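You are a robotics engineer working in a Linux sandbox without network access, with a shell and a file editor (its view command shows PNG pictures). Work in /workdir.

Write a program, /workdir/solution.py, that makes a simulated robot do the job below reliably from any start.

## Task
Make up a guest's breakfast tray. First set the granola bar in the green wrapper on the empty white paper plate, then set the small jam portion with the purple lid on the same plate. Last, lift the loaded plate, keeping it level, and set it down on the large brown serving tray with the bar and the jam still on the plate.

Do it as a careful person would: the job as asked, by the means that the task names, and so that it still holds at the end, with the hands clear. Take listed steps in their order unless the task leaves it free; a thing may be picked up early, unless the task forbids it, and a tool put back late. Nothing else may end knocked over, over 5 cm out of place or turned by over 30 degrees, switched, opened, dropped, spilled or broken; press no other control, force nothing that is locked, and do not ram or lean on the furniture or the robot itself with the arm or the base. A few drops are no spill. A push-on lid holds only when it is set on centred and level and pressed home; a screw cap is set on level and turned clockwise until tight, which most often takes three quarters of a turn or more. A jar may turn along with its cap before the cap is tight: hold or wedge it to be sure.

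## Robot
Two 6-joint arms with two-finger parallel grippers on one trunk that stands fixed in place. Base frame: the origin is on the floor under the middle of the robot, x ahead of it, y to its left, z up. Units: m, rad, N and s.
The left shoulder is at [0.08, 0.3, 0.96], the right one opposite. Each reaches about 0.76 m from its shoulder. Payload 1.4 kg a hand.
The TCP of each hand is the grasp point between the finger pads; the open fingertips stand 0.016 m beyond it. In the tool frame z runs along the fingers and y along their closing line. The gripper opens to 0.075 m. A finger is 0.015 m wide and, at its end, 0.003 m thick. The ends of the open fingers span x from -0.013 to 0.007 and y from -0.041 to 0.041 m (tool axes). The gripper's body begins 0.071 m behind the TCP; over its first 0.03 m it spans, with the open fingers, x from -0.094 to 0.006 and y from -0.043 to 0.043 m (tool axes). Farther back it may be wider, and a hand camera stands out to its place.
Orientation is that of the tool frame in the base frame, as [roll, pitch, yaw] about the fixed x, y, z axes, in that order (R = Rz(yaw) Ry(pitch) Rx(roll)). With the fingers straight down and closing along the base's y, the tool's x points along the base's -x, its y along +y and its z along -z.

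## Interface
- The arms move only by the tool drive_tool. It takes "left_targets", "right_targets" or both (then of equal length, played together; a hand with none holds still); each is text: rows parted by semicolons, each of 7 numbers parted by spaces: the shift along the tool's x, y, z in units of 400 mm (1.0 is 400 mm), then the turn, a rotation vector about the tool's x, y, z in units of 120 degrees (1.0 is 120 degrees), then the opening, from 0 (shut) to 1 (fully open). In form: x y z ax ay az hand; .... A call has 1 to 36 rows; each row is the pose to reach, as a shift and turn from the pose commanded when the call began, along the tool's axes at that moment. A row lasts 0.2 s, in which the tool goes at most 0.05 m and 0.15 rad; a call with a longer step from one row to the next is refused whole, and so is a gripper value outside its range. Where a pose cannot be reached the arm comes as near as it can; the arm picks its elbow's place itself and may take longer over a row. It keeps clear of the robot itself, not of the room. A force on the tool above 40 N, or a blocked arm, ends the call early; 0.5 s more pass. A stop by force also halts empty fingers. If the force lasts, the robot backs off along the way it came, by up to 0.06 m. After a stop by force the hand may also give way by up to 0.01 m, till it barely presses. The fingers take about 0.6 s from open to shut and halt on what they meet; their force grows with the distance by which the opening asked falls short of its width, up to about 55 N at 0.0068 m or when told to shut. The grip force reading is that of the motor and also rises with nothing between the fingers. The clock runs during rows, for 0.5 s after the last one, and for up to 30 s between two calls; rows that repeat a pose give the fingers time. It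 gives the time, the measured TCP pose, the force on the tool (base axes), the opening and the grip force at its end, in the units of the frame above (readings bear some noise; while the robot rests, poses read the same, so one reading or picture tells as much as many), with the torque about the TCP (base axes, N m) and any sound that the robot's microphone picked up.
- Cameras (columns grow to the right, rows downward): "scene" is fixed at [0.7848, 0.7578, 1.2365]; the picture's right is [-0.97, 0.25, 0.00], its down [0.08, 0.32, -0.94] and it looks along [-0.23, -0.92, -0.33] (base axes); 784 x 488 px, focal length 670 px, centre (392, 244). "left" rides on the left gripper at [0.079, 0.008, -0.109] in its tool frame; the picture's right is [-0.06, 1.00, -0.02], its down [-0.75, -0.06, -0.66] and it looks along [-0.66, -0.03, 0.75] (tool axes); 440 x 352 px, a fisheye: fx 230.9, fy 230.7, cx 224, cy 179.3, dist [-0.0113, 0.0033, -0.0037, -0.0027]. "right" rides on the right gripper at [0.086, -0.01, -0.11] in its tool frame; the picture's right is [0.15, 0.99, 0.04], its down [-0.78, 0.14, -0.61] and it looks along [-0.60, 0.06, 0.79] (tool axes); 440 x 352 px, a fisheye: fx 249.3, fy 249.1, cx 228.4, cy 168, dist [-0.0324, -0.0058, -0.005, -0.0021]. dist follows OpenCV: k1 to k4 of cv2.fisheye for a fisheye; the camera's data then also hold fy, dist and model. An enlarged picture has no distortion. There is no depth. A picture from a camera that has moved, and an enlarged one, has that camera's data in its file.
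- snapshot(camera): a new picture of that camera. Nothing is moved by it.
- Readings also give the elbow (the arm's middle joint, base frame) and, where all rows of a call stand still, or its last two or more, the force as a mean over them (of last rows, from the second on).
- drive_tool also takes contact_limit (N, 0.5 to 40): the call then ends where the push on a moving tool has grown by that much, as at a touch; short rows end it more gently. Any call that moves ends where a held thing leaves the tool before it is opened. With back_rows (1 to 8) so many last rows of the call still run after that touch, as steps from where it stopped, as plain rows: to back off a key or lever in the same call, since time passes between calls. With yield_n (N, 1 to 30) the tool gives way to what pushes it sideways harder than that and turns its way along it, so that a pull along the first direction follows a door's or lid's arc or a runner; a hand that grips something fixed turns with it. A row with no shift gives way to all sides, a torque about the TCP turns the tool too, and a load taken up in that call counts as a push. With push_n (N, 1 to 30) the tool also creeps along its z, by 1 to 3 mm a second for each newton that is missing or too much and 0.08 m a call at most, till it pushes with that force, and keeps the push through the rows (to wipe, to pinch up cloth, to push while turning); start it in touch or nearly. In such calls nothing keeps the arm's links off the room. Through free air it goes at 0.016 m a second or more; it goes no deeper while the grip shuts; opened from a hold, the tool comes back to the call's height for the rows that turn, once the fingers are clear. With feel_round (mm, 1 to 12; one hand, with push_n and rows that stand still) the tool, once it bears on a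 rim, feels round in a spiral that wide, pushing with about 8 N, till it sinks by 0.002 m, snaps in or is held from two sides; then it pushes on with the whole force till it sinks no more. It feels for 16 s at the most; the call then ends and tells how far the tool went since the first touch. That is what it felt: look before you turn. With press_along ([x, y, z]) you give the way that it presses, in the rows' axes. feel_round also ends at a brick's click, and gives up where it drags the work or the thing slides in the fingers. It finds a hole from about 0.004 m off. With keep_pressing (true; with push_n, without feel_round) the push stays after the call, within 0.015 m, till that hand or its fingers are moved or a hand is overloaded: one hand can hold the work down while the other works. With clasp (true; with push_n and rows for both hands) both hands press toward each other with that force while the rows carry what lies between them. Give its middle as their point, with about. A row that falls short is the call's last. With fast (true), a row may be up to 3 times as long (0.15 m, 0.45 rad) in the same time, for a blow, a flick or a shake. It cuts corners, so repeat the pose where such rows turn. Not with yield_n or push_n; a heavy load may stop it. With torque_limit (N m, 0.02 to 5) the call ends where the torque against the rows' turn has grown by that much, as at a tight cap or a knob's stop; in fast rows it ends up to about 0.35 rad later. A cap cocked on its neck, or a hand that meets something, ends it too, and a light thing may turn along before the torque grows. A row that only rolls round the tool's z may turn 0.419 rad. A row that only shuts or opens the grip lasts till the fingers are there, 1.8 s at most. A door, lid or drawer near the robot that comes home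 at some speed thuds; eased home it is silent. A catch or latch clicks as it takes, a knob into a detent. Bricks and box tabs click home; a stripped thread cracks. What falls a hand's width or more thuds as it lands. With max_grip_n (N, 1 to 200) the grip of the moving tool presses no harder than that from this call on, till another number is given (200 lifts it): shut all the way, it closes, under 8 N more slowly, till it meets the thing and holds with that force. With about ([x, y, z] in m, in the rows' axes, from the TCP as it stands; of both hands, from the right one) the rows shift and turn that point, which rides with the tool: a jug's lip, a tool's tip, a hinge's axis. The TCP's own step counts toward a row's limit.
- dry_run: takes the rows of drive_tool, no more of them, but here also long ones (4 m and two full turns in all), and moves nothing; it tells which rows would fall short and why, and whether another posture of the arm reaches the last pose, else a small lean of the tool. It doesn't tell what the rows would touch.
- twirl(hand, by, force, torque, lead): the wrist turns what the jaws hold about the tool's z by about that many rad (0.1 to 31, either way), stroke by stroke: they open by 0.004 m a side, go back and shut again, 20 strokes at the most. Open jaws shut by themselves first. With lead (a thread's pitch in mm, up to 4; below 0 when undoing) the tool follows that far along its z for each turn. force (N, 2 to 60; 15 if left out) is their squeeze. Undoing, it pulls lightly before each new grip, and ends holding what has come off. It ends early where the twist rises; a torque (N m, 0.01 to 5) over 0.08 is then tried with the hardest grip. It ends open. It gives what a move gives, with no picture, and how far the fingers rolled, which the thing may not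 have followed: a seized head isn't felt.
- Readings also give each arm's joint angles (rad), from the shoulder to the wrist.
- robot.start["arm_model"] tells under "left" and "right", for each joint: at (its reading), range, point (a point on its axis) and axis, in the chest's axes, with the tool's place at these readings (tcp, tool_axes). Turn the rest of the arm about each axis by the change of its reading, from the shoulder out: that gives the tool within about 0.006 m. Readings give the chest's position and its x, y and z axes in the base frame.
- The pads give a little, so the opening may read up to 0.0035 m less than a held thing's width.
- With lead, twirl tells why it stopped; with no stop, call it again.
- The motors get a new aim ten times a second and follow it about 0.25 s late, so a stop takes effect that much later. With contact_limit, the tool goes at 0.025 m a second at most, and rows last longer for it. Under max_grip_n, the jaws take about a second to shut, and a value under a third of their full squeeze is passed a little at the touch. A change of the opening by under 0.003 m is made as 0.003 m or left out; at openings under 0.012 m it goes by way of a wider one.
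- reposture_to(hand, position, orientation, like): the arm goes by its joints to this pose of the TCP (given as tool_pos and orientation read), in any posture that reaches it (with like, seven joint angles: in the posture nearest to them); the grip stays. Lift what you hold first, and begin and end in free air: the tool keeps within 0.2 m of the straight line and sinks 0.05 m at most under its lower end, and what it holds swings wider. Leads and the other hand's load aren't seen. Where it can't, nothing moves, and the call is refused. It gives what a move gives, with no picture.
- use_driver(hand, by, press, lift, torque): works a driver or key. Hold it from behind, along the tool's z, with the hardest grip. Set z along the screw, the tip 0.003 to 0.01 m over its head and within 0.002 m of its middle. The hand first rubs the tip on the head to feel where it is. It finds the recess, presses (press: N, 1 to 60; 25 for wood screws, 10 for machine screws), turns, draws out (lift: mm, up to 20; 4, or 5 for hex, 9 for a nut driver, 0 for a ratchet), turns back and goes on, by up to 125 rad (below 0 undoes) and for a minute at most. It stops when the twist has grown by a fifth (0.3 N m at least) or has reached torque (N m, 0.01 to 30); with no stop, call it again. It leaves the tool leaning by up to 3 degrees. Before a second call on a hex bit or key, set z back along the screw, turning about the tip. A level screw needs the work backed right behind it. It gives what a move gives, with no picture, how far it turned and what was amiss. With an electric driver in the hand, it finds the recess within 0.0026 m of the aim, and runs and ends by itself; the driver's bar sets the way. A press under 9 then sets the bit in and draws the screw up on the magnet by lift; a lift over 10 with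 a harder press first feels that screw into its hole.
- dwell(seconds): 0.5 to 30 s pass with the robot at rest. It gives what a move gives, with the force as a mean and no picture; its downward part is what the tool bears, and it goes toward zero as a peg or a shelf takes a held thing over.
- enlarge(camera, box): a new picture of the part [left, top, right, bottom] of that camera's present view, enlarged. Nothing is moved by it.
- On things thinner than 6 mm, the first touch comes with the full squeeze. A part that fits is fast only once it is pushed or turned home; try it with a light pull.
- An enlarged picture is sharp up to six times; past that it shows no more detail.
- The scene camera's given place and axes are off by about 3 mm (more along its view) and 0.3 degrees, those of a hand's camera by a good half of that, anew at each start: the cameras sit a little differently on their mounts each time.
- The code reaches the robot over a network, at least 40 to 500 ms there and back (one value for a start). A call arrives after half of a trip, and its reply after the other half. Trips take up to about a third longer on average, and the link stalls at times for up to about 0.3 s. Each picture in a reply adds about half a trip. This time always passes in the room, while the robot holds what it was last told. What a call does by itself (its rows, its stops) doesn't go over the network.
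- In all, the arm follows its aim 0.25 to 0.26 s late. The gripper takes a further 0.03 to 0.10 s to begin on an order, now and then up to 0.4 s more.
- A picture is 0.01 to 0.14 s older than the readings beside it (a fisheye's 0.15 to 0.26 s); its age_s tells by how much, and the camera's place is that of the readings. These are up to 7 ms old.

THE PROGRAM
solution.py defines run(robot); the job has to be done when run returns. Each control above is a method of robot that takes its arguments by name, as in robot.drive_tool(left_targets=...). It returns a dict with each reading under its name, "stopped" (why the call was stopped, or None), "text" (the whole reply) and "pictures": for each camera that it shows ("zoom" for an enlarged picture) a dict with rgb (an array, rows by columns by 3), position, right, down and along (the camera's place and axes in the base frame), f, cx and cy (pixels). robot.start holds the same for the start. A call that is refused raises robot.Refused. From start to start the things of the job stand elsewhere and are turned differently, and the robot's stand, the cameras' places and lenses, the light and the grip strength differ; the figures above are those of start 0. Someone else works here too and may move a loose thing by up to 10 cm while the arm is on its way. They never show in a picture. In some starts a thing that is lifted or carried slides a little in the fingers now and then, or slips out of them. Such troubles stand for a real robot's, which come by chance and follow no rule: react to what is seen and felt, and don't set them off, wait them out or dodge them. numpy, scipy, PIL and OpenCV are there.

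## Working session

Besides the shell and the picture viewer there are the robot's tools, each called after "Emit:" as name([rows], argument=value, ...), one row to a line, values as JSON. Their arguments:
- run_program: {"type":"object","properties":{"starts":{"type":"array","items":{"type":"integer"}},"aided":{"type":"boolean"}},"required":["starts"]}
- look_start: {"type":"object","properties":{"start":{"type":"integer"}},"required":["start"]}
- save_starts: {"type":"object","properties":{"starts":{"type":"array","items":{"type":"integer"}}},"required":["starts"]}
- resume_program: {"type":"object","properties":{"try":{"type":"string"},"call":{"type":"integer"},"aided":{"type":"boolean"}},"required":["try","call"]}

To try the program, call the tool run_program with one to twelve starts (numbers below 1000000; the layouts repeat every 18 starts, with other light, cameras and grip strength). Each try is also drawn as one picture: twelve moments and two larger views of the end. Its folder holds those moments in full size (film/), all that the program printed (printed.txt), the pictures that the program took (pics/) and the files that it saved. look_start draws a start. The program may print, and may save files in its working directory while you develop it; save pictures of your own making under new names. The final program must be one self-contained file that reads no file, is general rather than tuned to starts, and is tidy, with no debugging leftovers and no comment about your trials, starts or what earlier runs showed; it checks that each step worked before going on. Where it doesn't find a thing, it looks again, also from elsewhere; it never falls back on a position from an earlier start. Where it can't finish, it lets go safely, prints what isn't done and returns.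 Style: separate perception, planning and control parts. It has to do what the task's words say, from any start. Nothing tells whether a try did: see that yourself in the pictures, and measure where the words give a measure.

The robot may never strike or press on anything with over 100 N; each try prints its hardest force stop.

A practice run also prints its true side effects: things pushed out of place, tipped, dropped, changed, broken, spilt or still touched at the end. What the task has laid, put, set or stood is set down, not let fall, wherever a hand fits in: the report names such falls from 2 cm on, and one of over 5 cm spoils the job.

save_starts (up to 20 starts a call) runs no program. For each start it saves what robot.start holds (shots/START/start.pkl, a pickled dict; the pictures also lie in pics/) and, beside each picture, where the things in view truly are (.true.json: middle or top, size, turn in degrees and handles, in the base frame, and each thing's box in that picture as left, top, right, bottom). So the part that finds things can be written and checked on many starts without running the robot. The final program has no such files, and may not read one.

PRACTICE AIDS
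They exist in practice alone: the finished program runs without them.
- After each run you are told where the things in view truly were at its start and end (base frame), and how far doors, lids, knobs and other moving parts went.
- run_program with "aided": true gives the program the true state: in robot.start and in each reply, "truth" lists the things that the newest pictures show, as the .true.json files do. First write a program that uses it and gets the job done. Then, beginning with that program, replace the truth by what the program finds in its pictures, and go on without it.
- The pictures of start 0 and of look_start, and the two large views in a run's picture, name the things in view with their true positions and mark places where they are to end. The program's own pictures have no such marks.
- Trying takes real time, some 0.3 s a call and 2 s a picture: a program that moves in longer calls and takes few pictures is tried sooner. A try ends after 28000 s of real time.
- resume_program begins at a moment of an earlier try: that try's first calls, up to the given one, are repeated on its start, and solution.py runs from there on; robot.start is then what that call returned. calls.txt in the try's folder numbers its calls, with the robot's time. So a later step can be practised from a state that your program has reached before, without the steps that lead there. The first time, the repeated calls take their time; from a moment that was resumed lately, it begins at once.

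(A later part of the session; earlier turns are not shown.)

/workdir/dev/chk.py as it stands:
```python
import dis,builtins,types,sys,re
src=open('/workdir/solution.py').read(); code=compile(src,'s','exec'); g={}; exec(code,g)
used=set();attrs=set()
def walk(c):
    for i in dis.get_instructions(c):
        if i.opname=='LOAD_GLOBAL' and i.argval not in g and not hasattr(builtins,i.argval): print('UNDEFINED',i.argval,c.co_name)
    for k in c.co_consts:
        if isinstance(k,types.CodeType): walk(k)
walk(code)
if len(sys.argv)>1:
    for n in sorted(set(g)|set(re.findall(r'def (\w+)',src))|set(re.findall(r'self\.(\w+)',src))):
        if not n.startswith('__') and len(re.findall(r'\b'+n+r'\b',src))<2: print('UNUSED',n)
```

```bash
cd /workdir && cp dev/final_v1.py solution.py && python3 -c "import solution" && ls dev dev/src && wc -l dev/src/*.py solution.py && cat dev/mk.sh
```

```text
dev:
an11.py
an12.py
an14.py
build.sh
cam.py
cams.py
chk.py
e1.py
e2.py
e3.py
e4.py
e5.py
ed.py
ev.sh
explib.py
final_v1.py
hts.py
kin.py
lever.py
lib.py
m1.png
m2.png
mk.sh
mont.py
nt.sh
o1.txt
o2.txt
p1.py
p2.py
pin.py
pin2.py
pl.py
reach.py
rel.py
sm.sh
src
src_v1
src_v2
src_v3
src_v4
t1.pkl
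t1.py
t10.py
t11.py
t12.py
t13.pkl
t13.py
t14.py
t15.py
t16.py
t17.py
t2.py
t3.py
t4.py
t5.py
t6.py
t7.py
t8.py
t9.py
tab.py
tilt.py
x1.py
x10.py
x11.py
x12.py
x13.py
x14.py
x15.py
x2.py
x3.py
x4.py
x4_base.py
x5.py
x6.py
x7.py
x7_base.py
x8.py
x9.py

dev/src:
a_geometry.py
b_perception.py
c_world.py
d_planning.py
e_control.py
f_task.py
y_debug.py
   148 dev/src/a_geometry.py
   257 dev/src/b_perception.py
   322 dev/src/c_world.py
   297 dev/src/d_planning.py
   156 dev/src/e_control.py
   337 dev/src/f_task.py
    72 dev/src/y_debug.py
  1473 solution.py
  3062 total
#!/bin/bash
# mk.sh extra.py : debug build ; mk.sh final : clean build
cd /workdir/dev
if [ "$1" = final ]; then cat src/[a-f]_*.py | grep -v '#DBG$' > ../solution.py; else cat src/*.py "$@" > ../solution.py; fi
python3 chk.py $([ "$1" = final ] && echo all)
```

```bash
cd /workdir/dev && cat src/f_task.py
```

```text
# ======================================================================================
# The job
# ======================================================================================

ATTEMPTS = 16           # at handling a thing, in the whole job
LOOKS = 7               # on one approach
IN_THE_WAY = 0.012      # a hand that touches this much too high has come down on something else
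PINCHED_RIM = 0.0012    # the least opening that the fingers read with the plate between them
PINCH_SINK = 0.005


class Unfinished(Exception):
    """A step of the job cannot be done."""


class Job:
    def __init__(self, robot):
        self.robot = robot
        self.world = world = World(robot.start["chest position"][2])
        self.arms = [Arm(robot, side, world) for side in ("left", "right")]
        self.scene = Eye("scene", [0.3 * DEG, 0.3 * DEG, 0.04])
        self.steps = [(world.bar, world.plate), (world.jam, world.plate), (world.plate, world.tray)]
        self.steps_done = 0
        self.last_arm = self.tray_in_scene = None

    def carry_out(self):
        """Work on the first step that is not seen to hold, till all of them are."""
        self.survey()
        attempts = 0
        while self.steps_done < len(self.steps):
            thing, dish = self.steps[self.steps_done]
            arm = self.locate(thing, dish)
            built_upon = any(self.world.lies_on(*step) for step in self.steps[self.steps_done + 1:])
            if self.world.lies_on(thing, dish, wholly=not built_upon):
                self.steps_done += 1
                continue
            attempts += 1
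            if attempts > ATTEMPTS:
                raise Unfinished(f"the {thing.name} does not get onto the {dish.name}")
            trace("==", thing.name, arm.side)  #DBG
            if thing is self.world.plate:
                self.serve(arm)
            else:
                self.load(arm, thing)
            self.steps_done, self.last_arm = 0, arm
            for arm in self.arms:
                arm.seen.clear()

    def give_up(self):
        """Set down whatever is held, and take the hands away."""
        for arm in self.arms:
            with suppress(self.robot.Refused):
                if arm.holds(PINCHED_RIM):
                    arm.touch_down(arm.pose.shifted(-0.015 * UP))
                    self.draw_out(arm)
                self.stand_back(arm)

    # ---- looking ----

    def look_from_scene(self, wanted, ignored=()):
        view = View(self.robot.snapshot(camera="scene")["pictures"]["scene"])
        return self.world.read(view, self.scene, np.array([*WORK_MIDDLE, self.world.counter]), wanted, ignored)

    def survey(self):
        """A first look from the scene camera. The size of the dishes in it tells how high the counter is."""
        world = self.world
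        for thing in self.look_from_scene([world.plate, world.tray]):
            thing.state[Z] -= self.scene.error[2]
        world.counter -= self.scene.error[2]
        self.scene.error[2] = 0

    def watch_tray(self, follow):
        """Note where the scene camera sees the tray; if asked, follow a move made since that note."""
        world, tray = self.world, self.world.tray
        believed = tray.state.copy()
        now = tray.state if self.look_from_scene([tray], [world.plate, *world.food]) else None
        if not follow:
            self.tray_in_scene = now
        elif now is not None and self.tray_in_scene is not None:
            moved = now - self.tray_in_scene
            trace("tray moved", moved)  #DBG
            if span(moved) > 0.03:
                believed[[X, Y, YAW]] += moved[[X, Y, YAW]]
                self.tray_in_scene = now
        tray.state = believed

    def hand_view(self, arm, grasp=None):
        """A picture from a hand's camera, with the gripper and what it holds marked as being in the way."""
        view = View(self.robot.snapshot(camera=arm.side)["pictures"][arm.side])
        for part in (*finger_points(FINGER, arm.width), PALM):
            view.hide(arm.reading(part))
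        if grasp:
            view.hide((arm.reading @ grasp.held)(grasp.corners * [1.1, 1, 1]))
        return view

    def look(self, arm, wanted, ignored=(), grasp=None):
        """Update the world from a hand's camera. Gives the things seen."""
        arm.eye.age(np.abs(arm.joints - arm.joints_at_last_look).max())
        arm.joints_at_last_look = arm.joints
        return self.world.read(self.hand_view(arm, grasp), arm.eye, arm.reading.p, wanted, ignored)

    def stand_back(self, arm, yaw=0.0):
        """Take an empty hand up to its lookout."""
        lookout = arm.plan.lookout(yaw)
        if arm.pose.distance(lookout) > 0.04:
            arm.rise(self.world.counter + 0.1)
            arm.travel(lookout, RIM_OPENING)

    def find(self, arm, things):
        """Look out for things with one hand, from several places if need be. Tells whether all were seen."""
        for swing in np.array([0, 20, -20, 45, -45]) * DEG:
            missing = things - arm.seen
            if not missing:
                break
            for other in set(self.arms) - {arm}:
                self.stand_back(other)
            places = [thing.place for thing in missing if thing.state is not None] or [np.array([*WORK_MIDDLE, 0])]
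            self.stand_back(arm, np.clip(arm.plan.outward(np.mean(places, axis=0)) + swing, -55 * DEG, 55 * DEG))
            beneath = {dish for thing, dish in self.steps if self.world.lies_on(thing, dish)}
            arm.seen |= self.look(arm, missing | beneath)
        return things <= arm.seen

    def locate(self, thing, dish):
        """Find a thing and the dish that it is to go on. Gives the arm to take it there."""
        pair = {thing, dish}

        def stretch(arm):
            return max((span(t.place - arm.kinematics.base) for t in pair if t.state is not None), default=0)

        checking = self.world.lies_on(thing, dish)
        for arm in sorted(self.arms, key=lambda arm: 0 if checking and arm is self.last_arm else stretch(arm)):
            if self.find(arm, pair):
                nearest = min(self.arms, key=stretch)
                return nearest if not self.world.lies_on(thing, dish) and self.find(nearest, pair) else arm
        unseen = [t.name for t in (thing, dish) if not all(t in arm.seen for arm in self.arms)]
        raise Unfinished("cannot find the " + " or the ".join(unseen))

    # ---- the food ----

    def load(self, arm, food):
        """Set a piece of food on the plate; or, where it lies too far off or askew for that, make it lie handier."""
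        grasp = self.close_in(arm, food)
        if grasp is None:
            return
        if grasp.opening == 0:
            self.draw_nearer(arm, food, grasp)
        elif self.pick_up(arm, grasp):
            trace("== put", food.name)  #DBG
            self.set_down(arm, food, grasp)

    def close_in(self, arm, food):
        """Bring the fingers just over a piece of food, under the hand's camera. Gives the grasp, or None."""
        grasp, distance, doubted = arm.plan.approach(food), 1, None
        for _ in range(LOOKS):
            if grasp is None or distance > 2:
                break
            aim = grasp.pose
            stand_off = aim.shifted((0.02 + 0.04 * distance) * UP - 0.045 * distance * aim.R[:, 2] * [1, 1, 0])
            arm.rise(stand_off.p[2] - 0.01)
            arm.move(stand_off, opening=grasp.opening)
            if food not in self.look(arm, [food]):
                distance += 1
                continue
            grasp = arm.plan.approach(food, grasp)
            if grasp is None or span(grasp.pose.p - aim.p) > 0.02 or grasp.pose.distance(aim) > 0.06:
                continue
            hover = grasp.pose.shifted(0.024 * UP)
            arm.move(hover, STEADY, grasp.opening)
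            arm.settle(hover, 0.004)
            seen_twice = doubted is not None and span(food.place - doubted) < 0.01
            if seen_twice or Reader(self.hand_view(arm), arm.eye, arm.reading.p, self.world.counter).still_there(food):
                return grasp
            doubted = food.place.copy()
        return None

    def draw_nearer(self, arm, food, grasp):
        """Slide a piece of food along with the fingertips hooked over it."""
        way = arm.plan.drag(food, grasp)
        arm.touch_down(grasp.pose, press=0.006)
        closeup(self.robot, arm.pose.p, "press")  #DBG
        arm.drive(arm.command.shifted(way), GENTLE)
        arm.drive(arm.command.shifted(0.03 * UP - 0.012 * unit(way)), GENTLE)
        closeup(self.robot, arm.pose.p, "drawn")  #DBG

    def pick_up(self, arm, grasp):
        """Feel down to what the food lies on, grip it lightly and lift it. Tells whether it is held."""
        higher = arm.touch_down(grasp.pose)
        if higher > IN_THE_WAY:
            return False
        closeup(self.robot, arm.pose.p, "down")  #DBG
        arm.eye.error[2] -= higher
        arm.grip(0, FOOD_GRIP)
        width = grasp.size[1]
        gripped = abs(arm.width - width) < 0.012
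        if gripped and arm.carry(arm.plan.carried(grasp.pose, grasp), GENTLE) and arm.holds(width / 2):
            closeup(self.robot, arm.pose.p, "held")  #DBG
            return True
        arm.grip(grasp.opening)
        return False

    def set_down(self, arm, food, grasp):
        """Set held food on the plate or, if the hold will not do for that, aside; and let go.

        Where it touches too high, the other piece is taken to lie under it, and another spot is tried.
        """
        will_do = grasp.firm or self.world.lies_on(food, self.world.plate)
        for tries_left in (2, 1, 0):
            goal = self.carry_to_plate(arm, food, grasp) if will_do else None
            if self.lower(arm, grasp, goal or arm.plan.set_aside(food, grasp)) < IN_THE_WAY or not tries_left:
                break
            for hidden in self.world.load_of(self.world.plate):
                hidden.state[:2] = (arm.pose @ grasp.held).p[:2]
            arm.carry(arm.plan.carried(arm.pose, grasp), GENTLE)
        if arm.holds(grasp.size[1] / 2):
            closeup(self.robot, arm.pose.p, "set")  #DBG
            arm.grip(arm.width + RELEASE)
        food.state[:2] = (arm.pose @ grasp.held).p[:2]
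        food.state[YAW] += rotvec(arm.pose.R @ grasp.pose.R.T)[2]

    def carry_to_plate(self, arm, food, grasp):
        """Carry held food low to the plate and look where that is now. Gives the pose to set it down, or None."""
        goal = arm.plan.set_down(food, grasp)
        for _ in range(3):
            aim = goal
            if aim is None or not arm.carry(arm.plan.short_of(aim, grasp)):
                break
            self.look(arm, [self.world.plate], [food], grasp)
            goal = arm.plan.set_down(food, grasp, aim)
            if goal and span(goal.p - aim.p) < 0.03:
                break
        return goal

    def lower(self, arm, grasp, goal):
        """Lower held food till it touches, unless it has slipped out. Gives how much too high it came to rest."""
        if arm.holds(grasp.size[1] / 2) and arm.carry(arm.plan.carried(goal, grasp)):
            arm.move(goal.shifted(0.02 * UP), GENTLE)
            arm.settle(goal.shifted(0.02 * UP), 0.004)
        return arm.touch_down(goal) if arm.holds(grasp.size[1] / 2) else 0

    # ---- the plate ----

    def serve(self, arm):
        """Take the loaded plate by its rim and set it on the tray."""
        self.watch_tray(follow=False)
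        grip = self.face_plate(arm)
        if grip:
            self.pinch_rim(arm, *grip)
            if arm.holds(PINCHED_RIM):
                trace("== put plate")  #DBG
                self.put_plate(arm, arm.pose.inverse() @ self.world.plate.pose)
            self.draw_out(arm)

    def face_plate(self, arm):
        """Bring the open fingers down before the plate's rim. Gives the pose for the grip and the way in, or None."""
        world = self.world
        grip, close, doubted = arm.plan.rim_grip(), False, False
        for _ in range(LOOKS):
            if grip is None:
                break
            aim, inward = grip
            stand_off = aim.shifted(0.02 * UP - 0.04 * inward if close else 0.08 * UP - 0.06 * inward)
            arm.rise(stand_off.p[2])
            arm.move(stand_off, STEADY if close else BRISK, RIM_OPENING)
            if world.plate in self.look(arm, [world.plate], ignored=world.food):
                grip = arm.plan.rim_grip(aim.R)
                steady = grip is not None and span(grip[0].p - aim.p) < 0.015
                if steady and close:
                    return grip
                close, doubted = steady, doubted and steady
            elif not close:
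                break
            elif doubted:       # it has just been seen again from higher up, and had not moved
                return grip
            else:
                close, doubted = False, True
        return None

    def pinch_rim(self, arm, pose, inward):
        """Slide the fingers over the rim and shut them by small steps.

        The hand sinks as they shut, but the lower finger meets the rim first: the upper one would tip the plate.
        """
        arm.move(pose.shifted(0.002 * UP - 0.028 * inward), GENTLE)
        arm.settle(pose.shifted(0.001 * UP - 0.026 * inward), 0.002)
        arm.drive(arm.command.shifted(pose.p - arm.pose.p - 0.003 * UP), GENTLE)
        trace("miss", (arm.pose.p - pose.p) * 1e3)  #DBG
        closeup(self.robot, arm.pose.p + 0.04 * inward, "in")  #DBG
        for opening in (0.018, 0.011, 0.007, 0.0035):
            too_high = arm.pose.p[2] - (pose.p[2] - PINCH_SINK)
            arm.drive(arm.command.shifted(-0.6 * too_high * UP), GENTLE, opening, max_grip_n=PLATE_GRIP)
        arm.grip(0, PLATE_GRIP)
        arm.firm_up()
        closeup(self.robot, arm.pose.p + 0.04 * inward, "shut")  #DBG

    def put_plate(self, arm, held):
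        """Lift the pinched plate, carry it level and low to the tray, and set it down there.

        `held` is its pose in tool axes.
        """
        source, goal, arrived = arm.pose, None, False
        for _ in range(LOOKS):
            self.watch_tray(follow=True)
            aim, goal = goal, arm.plan.landing(held, goal) or source
            if arrived and span(goal.p - aim.p) < 0.02:
                closeup(self.robot, (arm.pose @ held).p, "over", 0.25)  #DBG
                arm.move(goal.shifted(0.016 * UP), GENTLE)
                break
            arrived = arm.carry_pinched(goal.shifted((CARRY_HEIGHT - TRAY_FLOOR) * UP))
            arm.firm_up()
            if not arm.holds(PINCHED_RIM):
                break
            held = self.world.read_held_plate(self.hand_view(arm), arm.reading, held)
            trace("held", held.p, held.R[:, 2])  #DBG
        if arm.holds(PINCHED_RIM):
            arm.touch_down(goal)
        self.world.carry_plate(arm.pose(held.p))
        closeup(self.robot, arm.pose.p, "landed")  #DBG

    def draw_out(self, arm):
        """Open the fingers, raise the wrist over any rim behind them, and draw them back."""
        tip, along = arm.command(0.016 * UP), arm.command.R[:, 2]
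        arm.grip(arm.width + 0.0185)
        arm.drive(arm.command.dipped(10 * DEG, tip).shifted(0.004 * UP), GENTLE)
        arm.drive(arm.command.shifted(-0.04 * along), GENTLE)
        closeup(self.robot, arm.pose.p, "out")  #DBG


def run(robot):
    job = Job(robot)
    try:
        job.carry_out()
        print("Done: the plate stands on the tray with the granola bar and the jam on it.")
    except (Unfinished, robot.Refused) as trouble:
        job.give_up()
        print(f"Stopped: {trouble}.")
        for thing, dish in job.steps[job.steps_done:]:
            print(f"Not done, or not seen to be: the {thing.name} on the {dish.name}.")
```

```bash
cd /workdir/dev && cat src/c_world.py
```

```text
@dataclass(eq=False)
class Thing:
    """A thing of the job. Dishes are told by their edge's polarity, food by its colour."""
    name: str
    shape: np.ndarray
    size: np.ndarray
    polarity: int = 0
    colour: str = ""
    scale_doubt: float = 0.005
    state: np.ndarray = None

    @property
    def place(self):
        """The middle of its foot."""
        return self.state[:3]

    @property
    def pose(self):
        return Pose(self.place, turn([*self.state[TILT_X:], 0]) @ turn(self.state[YAW] * UP))


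class Eye:
    """A camera, with an estimate of how it is tilted (about x and y) and raised against its readings."""

    def __init__(self, name, doubt):
        self.name, self.error, self.doubt = name, np.zeros(3), np.diag(np.square(doubt))

    def truly(self, pose):
        return Pose(pose.p + self.error[2] * UP, turn(self.error * [1, 1, 0]) @ pose.R)

    def as_read(self, pose):
        return Pose(pose.p - self.error[2] * UP, turn(self.error * [-1, -1, 0]) @ pose.R)

    def age(self, joint_travel):
        """The error drifts as the arm changes its posture."""
        self.doubt = self.doubt + np.diag(np.square([0.9 * DEG, 0.9 * DEG, 0.005])) * min(0.1 + joint_travel, 2)


@dataclass
class Sighting:
    """A thing in one picture: its expected state, the doubt about that, and what the picture says."""
    thing: Thing
    expected: np.ndarray
    doubt: np.ndarray
    state: np.ndarray
    match: object = None


class Reader:
    """Finds things in one view, together with the error of the camera that took it."""

    def __init__(self, view, eye, pivot, counter):
        self.view, self.eye, self.pivot = view, eye, pivot
        self.root = np.linalg.cholesky(eye.doubt)
        self.error, self.doubt, self.misfit, self.found = eye.error, eye.doubt, 0.0, []
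        self.white = self.counter_colour(counter)

    def counter_colour(self, height):
        """The colour that the white counter has in this picture."""
        grid = WORK_MIDDLE + WORK_HALF * np.array(list(product(np.linspace(-0.4, 1, 20), np.linspace(-1, 1, 60))))
        pixels = self.pixels(np.c_[grid, np.full(len(grid), height)], self.error)
        pixels = pixels[self.view.shows(pixels)]
        colours = self.view.rgb[self.view.index(pixels)] if len(pixels) > 20 else self.view.rgb.reshape(-1, 3)
        light = colours.min(axis=1)
        return np.median(colours[light >= np.median(light)], axis=0) + 1

    def pixels(self, points, error):
        raised = error[..., None, 2:] * UP
        return self.view.project((points - self.pivot - raised) @ turn(error * [1, 1, 0]) + self.pivot)

    def outline(self, sighting, error):
        return self.pixels(placed(sighting.thing.shape, sighting.state), error)

    def on_level(self, pixels, height):
        """Where the rays through these pixels meet a level plane."""
        tilt = turn(self.error * [1, 1, 0])
        origin = self.pivot + tilt @ (self.view.camera.p - self.pivot) + self.error[2] * UP
        rays = self.view.rays(pixels) @ tilt.T
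        return origin + rays * (height - origin[2]) / np.minimum(rays[..., 2:], -1e-3)

    def adjust(self, sightings, error):
        """Fit the sightings' states and the camera's error. Gives that error, its doubt and the misfit."""
        free = [s.doubt > 0 for s in sightings]

        def residuals(z):
            error, parts = self.eye.error + self.root @ z[:3], [z]
            for s, mask, part in zip(sightings, free, np.split(z[3:], np.cumsum(np.sum(free, axis=1)))):
                s.state = s.expected.copy()
                s.state[mask] += s.doubt[mask] * part
                off = s.match.errors(self.outline(s, error))
                parts.append(off / s.match.NOISE / (1 + (2 * off / s.match.NOISE) ** 2) ** 0.25)
            return np.concatenate(parts)

        guess = [np.linalg.solve(self.root, error - self.eye.error)]
        guess += [(s.state - s.expected)[mask] / s.doubt[mask] for s, mask in zip(sightings, free)]
        fit = least_squares(residuals, np.concatenate(guess), method="lm", xtol=1e-5, ftol=1e-5)
        residuals(fit.x)
        doubt = self.root @ np.linalg.inv(fit.jac.T @ fit.jac)[:3, :3] @ self.root.T
        return self.eye.error + self.root @ fit.x[:3], doubt, fit.cost

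    def find_dish(self, thing, plan):
        """Go through the steps of a search till a dish's edge is found clearly, else take the best find.

        The farther a find lies from where the dish was, the clearer it has to be.
        """
        finds = []
        for expected, doubt, tries in plan:
            sighting, misfit, shown, traced = self.trace_dish(thing, expected, doubt, tries)
            moved = 0.11 if thing.state is None else span(sighting.state - thing.state)
            merit = traced - max(0.22, 0.35 * shown) - np.interp(moved, [0.02, 0.11, 0.16], [0, 0.08, 0.3])
            trace(thing.name, "shown", shown, "traced", traced, "merit", merit, sighting.state[:2])  #DBG
            if merit > 0:
                finds.append((merit, sighting, misfit))
                if traced > CLEAR * shown:
                    break
        return self.accept_best(finds)

    def trace_dish(self, thing, expected, doubt, tries):
        """Fit a dish's edge around its expected state.

        Gives the sighting, its misfit, and the shares of that edge that could show and that do.
        """
        view, spread = self.view, np.diag(doubt)[doubt > 0]

        def unpack(z):
            return expected + z[..., 3:] @ spread, self.error + z[..., :3] @ np.linalg.cholesky(self.doubt).T

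        def score(z, blur):
            state, error = unpack(z)
            ring = silhouette(self.pixels(placed(thing.shape, state), error))
            spokes = ring - ring.mean(axis=1, keepdims=True)
            inner, outer, radii = ring - 0.15 * spokes, ring + 0.15 * spokes, span(spokes)
            inside, outside = whiteness[view.index(inner)], whiteness[view.index(outer)]
            shade = inside if thing.polarity > 0 else (1 - inside) * outside
            right_shade = np.where(view.shows(inner), 0.4 + 0.6 * shade, 1).mean(axis=1)
            not_edge_on = np.interp(radii.min(axis=1) / radii.max(axis=1), [0.05, 0.2], [0, 1])
            return ring_score(view, ring, thing.polarity, blur) * right_shade * not_edge_on * in_work_area(state)

        whiteness = np.interp((view.rgb / self.white).min(axis=2), [0.4, 0.9], [0, 1])
        state, error = unpack(best_guess(score, 3 + len(spread), tries))
        sighting = Sighting(thing, expected, doubt, state)
        for reach in (3, 2):
            sighting.match = EdgeMatch(view, silhouette(self.outline(sighting, error)), thing.polarity, reach)
            error, _, misfit = self.adjust([sighting], error)
        ring = silhouette(self.outline(sighting, error))
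        traced = ring_score(view, ring, thing.polarity, 0) - UNSEEN * (1 - view.shows(ring).mean())
        return sighting, misfit, view.shows_edges(ring).mean(), traced

    def still_there(self, food):
        """Whether a patch of its colour covers about the outline that a piece of food should have."""
        outline = self.pixels(placed(food.shape, food.state), self.error)
        offs = [patch.mean_error(outline) for patch in colour_patches(self.view, food.colour, self.white)]
        trace("still there?", np.array(offs))  #DBG
        return min(offs, default=np.inf) < 10

    def find_food(self, thing, resting):
        """Look for a colour patch of the thing's size and shape; resting(thing, place) is how it would lie there.

        A partly hidden patch fits many poses; the more of it is hidden, the more the last known one is favoured.
        """
        finds = []
        for patch in colour_patches(self.view, thing.colour, self.white):
            top = resting(thing, self.pivot)[0][Z] + 0.8 * thing.size[2]
            place = self.on_level(patch.middle, top)
            if not in_work_area(place):
                continue
            footprint = self.on_level(patch.outline, top)[:, :2].astype(np.float32)
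            _, (one, other), angle = cv2.minAreaRect(footprint)
            if not 0.5 < max(one, other) / thing.size[0] < 4:
                continue
            guesses = [(place, yaw * DEG, 1, 0) for yaw in (angle, angle + 90)]
            if thing.state is not None and not patch.used.all():
                guesses.append((thing.place, thing.state[YAW], 0.1, 5 * (1 - patch.used.mean())))
            for spot, yaw, freedom, favour in guesses:
                state, doubt = resting(thing, spot)
                state[YAW] = yaw
                doubt[[X, Y, YAW]] *= freedom
                sighting = Sighting(thing, state, doubt, state, patch)
                error, _, misfit = self.adjust([sighting], self.error)
                off = patch.mean_error(self.outline(sighting, error))
                trace(thing.name, place, "misfit", misfit, "off", off, np.ptp(patch.outline, axis=0))  #DBG
                if misfit < 15 and off < 0.5 + 0.02 * np.ptp(patch.outline, axis=0).max():
                    finds.append((favour - misfit, sighting, misfit))
        return self.accept_best(finds)

    def accept_best(self, finds):
        """Of several finds of one thing (merit, sighting, misfit), add the best that agrees with the others."""
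        return any(self.accept(sighting, misfit) for _, sighting, misfit in sorted(finds, key=lambda f: -f[0]))

    def accept(self, sighting, misfit_alone):
        """Add a sighting, if it agrees with the others on where the counter is."""
        error, doubt, misfit = self.adjust([*self.found, sighting], self.error)
        trace(sighting.thing.name, "accept?", misfit - self.misfit - misfit_alone, "alone", misfit_alone)  #DBG
        if misfit > self.misfit + misfit_alone + 15:
            return False
        self.found.append(sighting)
        self.error, self.doubt, self.misfit = error, doubt, misfit
        return True

    def commit(self):
        """Fit all that was found at once, and keep the result. Gives the things seen."""
        if self.found:
            self.eye.error, self.eye.doubt, _ = self.adjust(self.found, self.error)
        for s in self.found:
            s.thing.state = s.state
            if any(other.thing.polarity for other in self.found):
                s.thing.scale_doubt = min(s.thing.scale_doubt, 0.025)
        return {s.thing for s in self.found}


WORK_MIDDLE, WORK_HALF = np.array([0.62, 0.0]), np.array([0.28, 0.68])


def in_work_area(place):
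    return (np.abs(place[..., :2] - WORK_MIDDLE) < WORK_HALF).all(axis=-1)


class World:
    """What is known of the counter and the four things on it."""

    def __init__(self, shoulder_height):
        self.plate = Thing("plate", plate_shape(), np.array([2 * PLATE_RADIUS] * 2 + [PLATE_HEIGHT]), polarity=1)
        self.tray = Thing("tray", tray_shape(), TRAY_SIZE, polarity=-1, scale_doubt=0.01)
        self.bar = Thing("granola bar", bar_shape(), BAR_SIZE, colour="green", scale_doubt=0.02)
        self.jam = Thing("jam portion", jam_shape(), JAM_SIZE, colour="purple", scale_doubt=0.06)
        self.food = [self.bar, self.jam]
        self.counter = shoulder_height - 0.1

    def ground(self, points, dishes=None):
        """The height of what lies under these points: counter, tray or plate."""
        height = np.full(points.shape[:-1], self.counter)
        for dish in (self.tray, self.plate) if dishes is None else dishes:
            if dish.state is None:
                continue
            inset = self.inset(dish, points)
            wall, floor = (PLATE_RADIUS - PLATE_WELL, PLATE_FLOOR) if dish is self.plate else (TRAY_WALL, TRAY_FLOOR)
            top = dish.place[2] + np.interp(inset, [0, wall], [dish.size[2], floor])
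            height = np.where(inset >= 0, np.maximum(top, height), height)
        return height

    def inset(self, thing, points):
        """How far inside a thing's edge these points lie, seen from above."""
        local = (points - thing.place) @ turn(thing.state[YAW] * UP)
        if thing is self.plate:
            return PLATE_RADIUS - span(local)
        beyond = np.abs(local[..., :2]) - thing.state[SCALE] * thing.size[:2] / 2
        return -span(np.maximum(beyond, 0)) - np.minimum(beyond.max(axis=-1), 0)

    def lies_on(self, thing, dish, wholly=False):
        """Whether a thing is known to lie on a dish. Food may jut over the rim, unless `wholly` is asked."""
        if thing.state is None or dish.state is None:
            return False
        if wholly or thing is self.plate:
            return self.inset(dish, placed(thing.shape, thing.state)).min() > -0.003
        return self.inset(dish, thing.place) > 0.014

    def resting(self, food, place):
        """The state of a piece of food that lies at this place, and the doubt about it."""
        height = float(self.ground(place))
        scale = 1.0 if food.state is None or food is self.bar else food.state[SCALE]
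        on_dish = height > self.counter
        lift, tilt = (0.003, 3 * DEG) if on_dish else (0.001, 0)
        return (np.array([*place[:2], height, 0, scale, 0, 0]),
                np.array([0.1, 0.1, lift, 1, food.scale_doubt, tilt, tilt]))

    def load_of(self, dish):
        return [food for food in self.food if self.lies_on(food, dish)]

    def carry_plate(self, place):
        """Take it that the plate has come to this place, with its load."""
        by = place - self.plate.place
        for thing in (*self.load_of(self.plate), self.plate):
            thing.state[:3] += by

    def search_plan(self, dish, thorough):
        """Where to look for a dish, nearest first: expected state, doubt and number of samples."""
        turns, lift, tilt = dish is self.tray, 0, 0
        if dish.state is not None:
            last = np.array([*dish.place[:2], self.counter, dish.state[YAW], 1, 0, 0])
            if dish is self.plate and self.lies_on(dish, self.tray):
                last[Z], lift, tilt = self.counter + TRAY_FLOOR, 0.002, DEG
            elif dish is self.plate and self.tray.state is not None and self.inset(self.tray, dish.place) > -0.094:
                last[Z], lift, tilt = self.counter + TRAY_FLOOR, 0.008, 5 * DEG
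            yield last, np.array([0.015, 0.015, lift, 0.05 * turns, dish.scale_doubt, tilt, tilt]), 3000
            if thorough:
                yield last, np.array([0.07, 0.07, lift, 0.3 * turns, dish.scale_doubt, tilt, tilt]), 25000
        if thorough:
            anywhere = np.array([*WORK_MIDDLE, self.counter, 0, 1, 0, 0])
            doubt = np.array([*0.6 * WORK_HALF, 0, 1.5 * turns, dish.scale_doubt, 0, 0])
            yield anywhere, doubt, 40000

    def read(self, view, eye, pivot, wanted, ignored=()):
        """Update the things that this view shows; those wanted are sought everywhere. Gives those seen."""
        reader = Reader(view, eye, pivot, self.counter)
        riders = {food: food.place - self.plate.place for food in self.load_of(self.plate)}
        for dish in [self.plate] + [self.tray] * (self.tray in wanted):
            if dish not in ignored and reader.find_dish(dish, self.search_plan(dish, dish in wanted)):
                dish.state = reader.found[-1].state
        for food in self.food:
            if food in riders:
                food.state[:3] = self.plate.place + riders[food]
            if food not in ignored:
                reader.find_food(food, self.resting)
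        seen = reader.commit()
        record(self, reader, wanted, ignored, None)  #DBG
        return seen

    def read_held_plate(self, view, hand, held):
        """The plate's pose in tool axes: `held`, unless it is clearly seen to have swivelled or slid in the pinch."""
        closing = hand.R[:, 1] * np.sign(hand.R[2, 1])
        tilt = np.arccos(closing[2]) * unit(np.cross(UP, closing))
        pinch = replace(self.plate, state=np.array([*hand.p, 0, 1, *tilt[:2]]))
        in_pinch = pinch.pose.inverse() @ hand @ held
        pinch.shape = in_pinch(self.plate.shape)
        reader = Reader(view, Eye("hand", [0.2 * DEG, 0.2 * DEG, 0.001]), hand.p, self.counter)
        doubt = np.array([0.004, 0.004, 0.003, 9 * DEG, 0, 2 * DEG, 2 * DEG])
        sighting, _, shown, traced = reader.trace_dish(pinch, pinch.state, doubt, 8000)
        pinch.state = sighting.state
        reader.found = [sighting]; trace("held shown", shown, "traced", traced); record(self, reader, [], [], (hand.p, hand.R, held.p, held.R))  #DBG
        return hand.inverse() @ pinch.pose @ in_pinch if traced > max(CLEAR * shown, 0.36) else held
```

```bash
cd /workdir/dev && cat src/e_control.py && diff -r src_v4 src
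```

```text
# ======================================================================================
# Control
# ======================================================================================

BRISK, STEADY, GENTLE = 0.03, 0.018, 0.008    # mean metres a row
FOOD_GRIP, PLATE_GRIP = 5.0, 7.0              # newtons; a hard pinch would flick a plate that slides
STRETCH = 0.05                                # of the plate's way, between two checks of the pinch
LEAST_SAG, MOST_SAG = 0.012, 0.03             # how far under its command the joints' friction may leave a hand


class Arm:
    """Moves one arm. Poses given to it and by it are true ones, as far as its camera has told."""

    def __init__(self, robot, side, world):
        self.robot, self.side = robot, side
        self.kinematics = Kinematics(robot.start, side)
        self.eye = Eye(side, [3 * DEG, 3 * DEG, 0.015])
        self.take(robot.start)
        self.command, self.opening, self.sag = self.reading, FULL_OPENING, LEAST_SAG
        self.joints_at_last_look = self.joints
        self.seen = set()       # what its camera has shown since a hand last touched anything
        camera = self.reading.inverse()(robot.start["pictures"][side]["position"])
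        self.plan = Planner(world, self.kinematics, self.eye, camera)

    def take(self, reply):
        axes = Rotation.from_euler("xyz", reply[f"{self.side}_orientation"]).as_matrix()
        self.reading = Pose(np.array(reply[f"{self.side}_tool_pos"]), axes)
        self.joints = np.array(reply[f"{self.side}_joint angles"])[Kinematics.JOINTS]
        self.width, self.squeeze = reply[f"{self.side}_gripper_width"], reply[f"{self.side}_finger_force"]

    def holds(self, least_width):
        return self.opening == 0 and self.width > least_width and self.squeeze > 1.5

    @property
    def pose(self):
        return self.eye.truly(self.reading)

    def within_reach(self, pose):
        """The pose, drawn in toward the shoulder as far as needed."""
        inward = heading(bearing(self.kinematics.base - pose(self.kinematics.wrist)))
        pulls = np.arange(0, 0.15, 0.0005)[:, None] * inward
        slack = self.kinematics.slack(pose.p + pulls, pose.R)
        return pose.shifted(pulls[np.argmax(np.minimum(slack, LEAST_SLACK))])

    def drive(self, command, speed=BRISK, opening=None, rest=0, **options):
        """Ease the commanded pose along a straight line. Tells whether the robot ran it to its end."""
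        self.opening = self.opening if opening is None else opening
        line = np.linspace(0, 1, 21)
        path = [self.within_reach(self.command.toward(command, part)) for part in line]
        effort = np.cumsum([0] + [1e-6 + a.distance(b) for a, b in zip(path, path[1:])])
        count = min(int(np.ceil(effort[-1] / speed)), 36 - rest)
        clock = np.minimum(np.arange(1, count + rest + 1) / count, 1)
        rows = []
        for part in np.interp(clock ** 2 * (3 - 2 * clock) * effort[-1], effort, line):
            aim = self.within_reach(self.command.toward(command, part))
            step = self.command.inverse() @ aim
            numbers = [*step.p / 0.4, *rotvec(step.R) / (120 * DEG), np.clip(self.opening / FULL_OPENING, 0, 1)]
            rows.append(" ".join(f"{n:.6f}" for n in numbers))
        reply = self.robot.drive_tool(**{f"{self.side}_targets": "; ".join(rows)}, **options)
        self.take(reply)
        trace(self.side[0], "t", reply["t"], "true", self.pose.p, "lag", ((self.reading.p - aim.p) * 1e3).round(1), "F", np.array(reply[f"{self.side}_force"]), "elb", self.joints[2], round(float(self.kinematics.solve(aim.p, aim.R)[0][2]), 2), "w", self.width, reply[f"{self.side}_finger_force"], *[f"{k}: {v}" for k, v in reply.items() if v and not k.startswith(("left_", "right_", "chest", "t", "pictures", "stops so", "left joints", "right joints", "stopped in"))])  #DBG
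        self.command = self.reading if reply["stopped"] or "out of reach" in reply["text"] else aim
        return not reply["stopped"]

    def move(self, pose, speed=BRISK, opening=None):
        return self.drive(self.eye.as_read(pose), speed, opening)

    def travel(self, pose, opening):
        """Go to a pose in free air; by the joints, if the straight way ends short or in an odd posture."""
        goal = self.eye.as_read(pose)
        posture = self.kinematics.solve(goal.p, goal.R)[0]
        self.drive(goal, BRISK, opening)
        if np.abs(self.joints - posture).max() > 0.3:
            self.take(self.robot.reposture_to(hand=self.side, position=goal.p.tolist(),
                                              orientation=Rotation.from_matrix(goal.R).as_euler("xyz").tolist(),
                                              like=np.insert(posture, 2, 0).tolist()))
            self.command = goal
            trace("REPOSTURE")  #DBG

    def rise(self, height):
        """Go straight up, if the hand is lower than this."""
        if self.pose.p[2] < height - 0.015:
            self.drive(self.command.shifted((height - self.pose.p[2]) * UP), STEADY)

    def settle(self, pose, tolerance=0.003, rounds=2):
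        """Make up for the distance by which the soft joints rest off their command."""
        goal = self.eye.as_read(pose)
        for _ in range(rounds):
            miss, twist = goal.p - self.reading.p, rotvec(goal.R @ self.reading.R.T)
            if np.linalg.norm(miss) < tolerance or np.linalg.norm(self.command.p - goal.p) > 0.02:
                break
            self.drive(Pose(self.command.p + 0.85 * miss, turn(0.85 * twist) @ self.command.R), GENTLE)

    def carry(self, pose, speed=STEADY):
        """Take a load to a pose, aiming high by as much as the hand may sink. Tells whether nothing stopped it."""
        for _ in range(3):
            done = self.move(pose.shifted(self.sag * UP), speed)
            low = pose.p[2] - self.pose.p[2]
            if not done or low < 0.002:
                break
            self.sag, speed = min(self.sag + low, MOST_SAG), GENTLE
        return done

    def carry_pinched(self, pose):
        """Take up a pose's height and tilt, then go there by short stretches for as long as the pinch stays firm.

        Tells whether it did so all the way.
        """
        swing, firm = rotvec(self.pose.R @ pose.R.T)[2], self.squeeze
        start = Pose(np.array([*self.pose.p[:2], pose.p[2]]), turn(swing * UP) @ pose.R)
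        for part in np.linspace(0, 1, 2 + int(start.distance(pose) / STRETCH)):
            done = self.carry(start.toward(pose, part), STEADY if part else GENTLE)
            watch(self.robot, f"part {part:.2f}")  #DBG
            if not done or self.squeeze < 0.65 * firm:
                return False
        return True

    def grip(self, opening, force=None):
        """Move the fingers and wait for them."""
        self.drive(self.command, opening=opening, rest=1, **({"max_grip_n": force} if force else {}))
        self.sag = LEAST_SAG

    def firm_up(self):
        """Tighten a slack pinch by steps. The light limit is then set again, as under it the fingers shut slowly."""
        if self.squeeze < PLATE_GRIP:
            for more in (0.9, 3, 0):
                self.drive(self.command, rest=1, max_grip_n=PLATE_GRIP + more)

    def touch_down(self, pose, press=-0.002):
        """Lower the hand onto a surface expected at this pose, till it no longer follows its command.

        It then rests there, with the command `press` metres deeper than a bare touch needs.
        Gives how much higher than expected the surface was.
        """
        goal = self.eye.as_read(pose)
        lag, step, free = 0.007, max(self.command.p[2] - goal.p[2] - 0.003, 0.004), True
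        while self.command.p[2] > goal.p[2] - 0.035:
            before = self.reading.p[2]
            sideways = np.clip(0.5 * (goal.p - self.reading.p), -0.003, 0.003) * [free, free, 0]
            finished = self.drive(self.command.shifted(sideways - step * UP), GENTLE)
            behind = self.reading.p[2] - self.command.p[2]
            free = before - self.reading.p[2] > 0.0012 and behind < 0.012
            lag = behind if free else lag
            if not finished or behind > max(lag + 0.006, 0.007):
                break
            step = 0.004
        level = self.reading.p[2]
        trace("touched", (self.reading.p - goal.p) * 1e3)  #DBG
        for _ in range(4):
            excess = level - lag - press - self.command.p[2]
            if excess < 0.001 or self.reading.p[2] > level + 0.001:
                break
            self.drive(self.command.shifted(min(excess, 0.005) * UP), GENTLE)
        return level - goal.p[2]


diff -r src_v4/e_control.py src/e_control.py
6a7
> STRETCH = 0.05                                # of the plate's way, between two checks of the pinch
101a103,116
> 
>     def carry_pinched(self, pose):
>         """Take up a pose's height and tilt, then go there by short stretches for as long as the pinch stays firm.
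> 
>         Tells whether it did so all the way.
>         """
>         swing, firm = rotvec(self.pose.R @ pose.R.T)[2], self.squeeze
>         start = Pose(np.array([*self.pose.p[:2], pose.p[2]]), turn(swing * UP) @ pose.R)
>         for part in np.linspace(0, 1, 2 + int(start.distance(pose) / STRETCH)):
>             done = self.carry(start.toward(pose, part), STEADY if part else GENTLE)
>             watch(self.robot, f"part {part:.2f}")  #DBG
>             if not done or self.squeeze < 0.65 * firm:
>                 return False
>         return True
diff -r src_v4/f_task.py src/f_task.py
300,302c300
<         source, aim = arm.pose, None
<         arm.carry(source.dipped(-LOADED_DROOP, source.p).shifted(CARRY_HEIGHT * UP), GENTLE)
<         closeup(self.robot, arm.pose.p, "up")  #DBG
---
>         source, goal, arrived = arm.pose, None, False
303a302,308
>             self.watch_tray(follow=True)
>             aim, goal = goal, arm.plan.landing(held, goal) or source
>             if arrived and span(goal.p - aim.p) < 0.02:
>                 closeup(self.robot, (arm.pose @ held).p, "over", 0.25)  #DBG
>                 arm.move(goal.shifted(0.016 * UP), GENTLE)
>                 break
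>             arrived = arm.carry_pinched(goal.shifted((CARRY_HEIGHT - TRAY_FLOOR) * UP))
309,316d313
<             self.watch_tray(follow=True)
<             goal = arm.plan.landing(held, aim) or source
<             if aim and span(goal.p - aim.p) < 0.02:
<                 closeup(self.robot, (arm.pose @ held).p, "over", 0.25)  #DBG
<                 arm.move(goal.shifted(0.016 * UP), GENTLE)
<                 break
<             aim = goal
<             arm.carry(aim.shifted((CARRY_HEIGHT - TRAY_FLOOR) * UP))
diff -r src_v4/y_debug.py src/y_debug.py
42a43,49
> def watch(robot, tag):
>     if robot.start.get("truth"):
>         r = robot.snapshot(camera="scene")
>         trace("WATCH", tag, *[f"| {t['name'].split()[1][:4]} {t['centre']} y{t['yaw']:.0f} t{t['tilt']}" for t in r.get("truth") or []
>                               if t["name"] in ("granola bar", "paper plate", "jam portion", "serving tray")])
> 
> 
```

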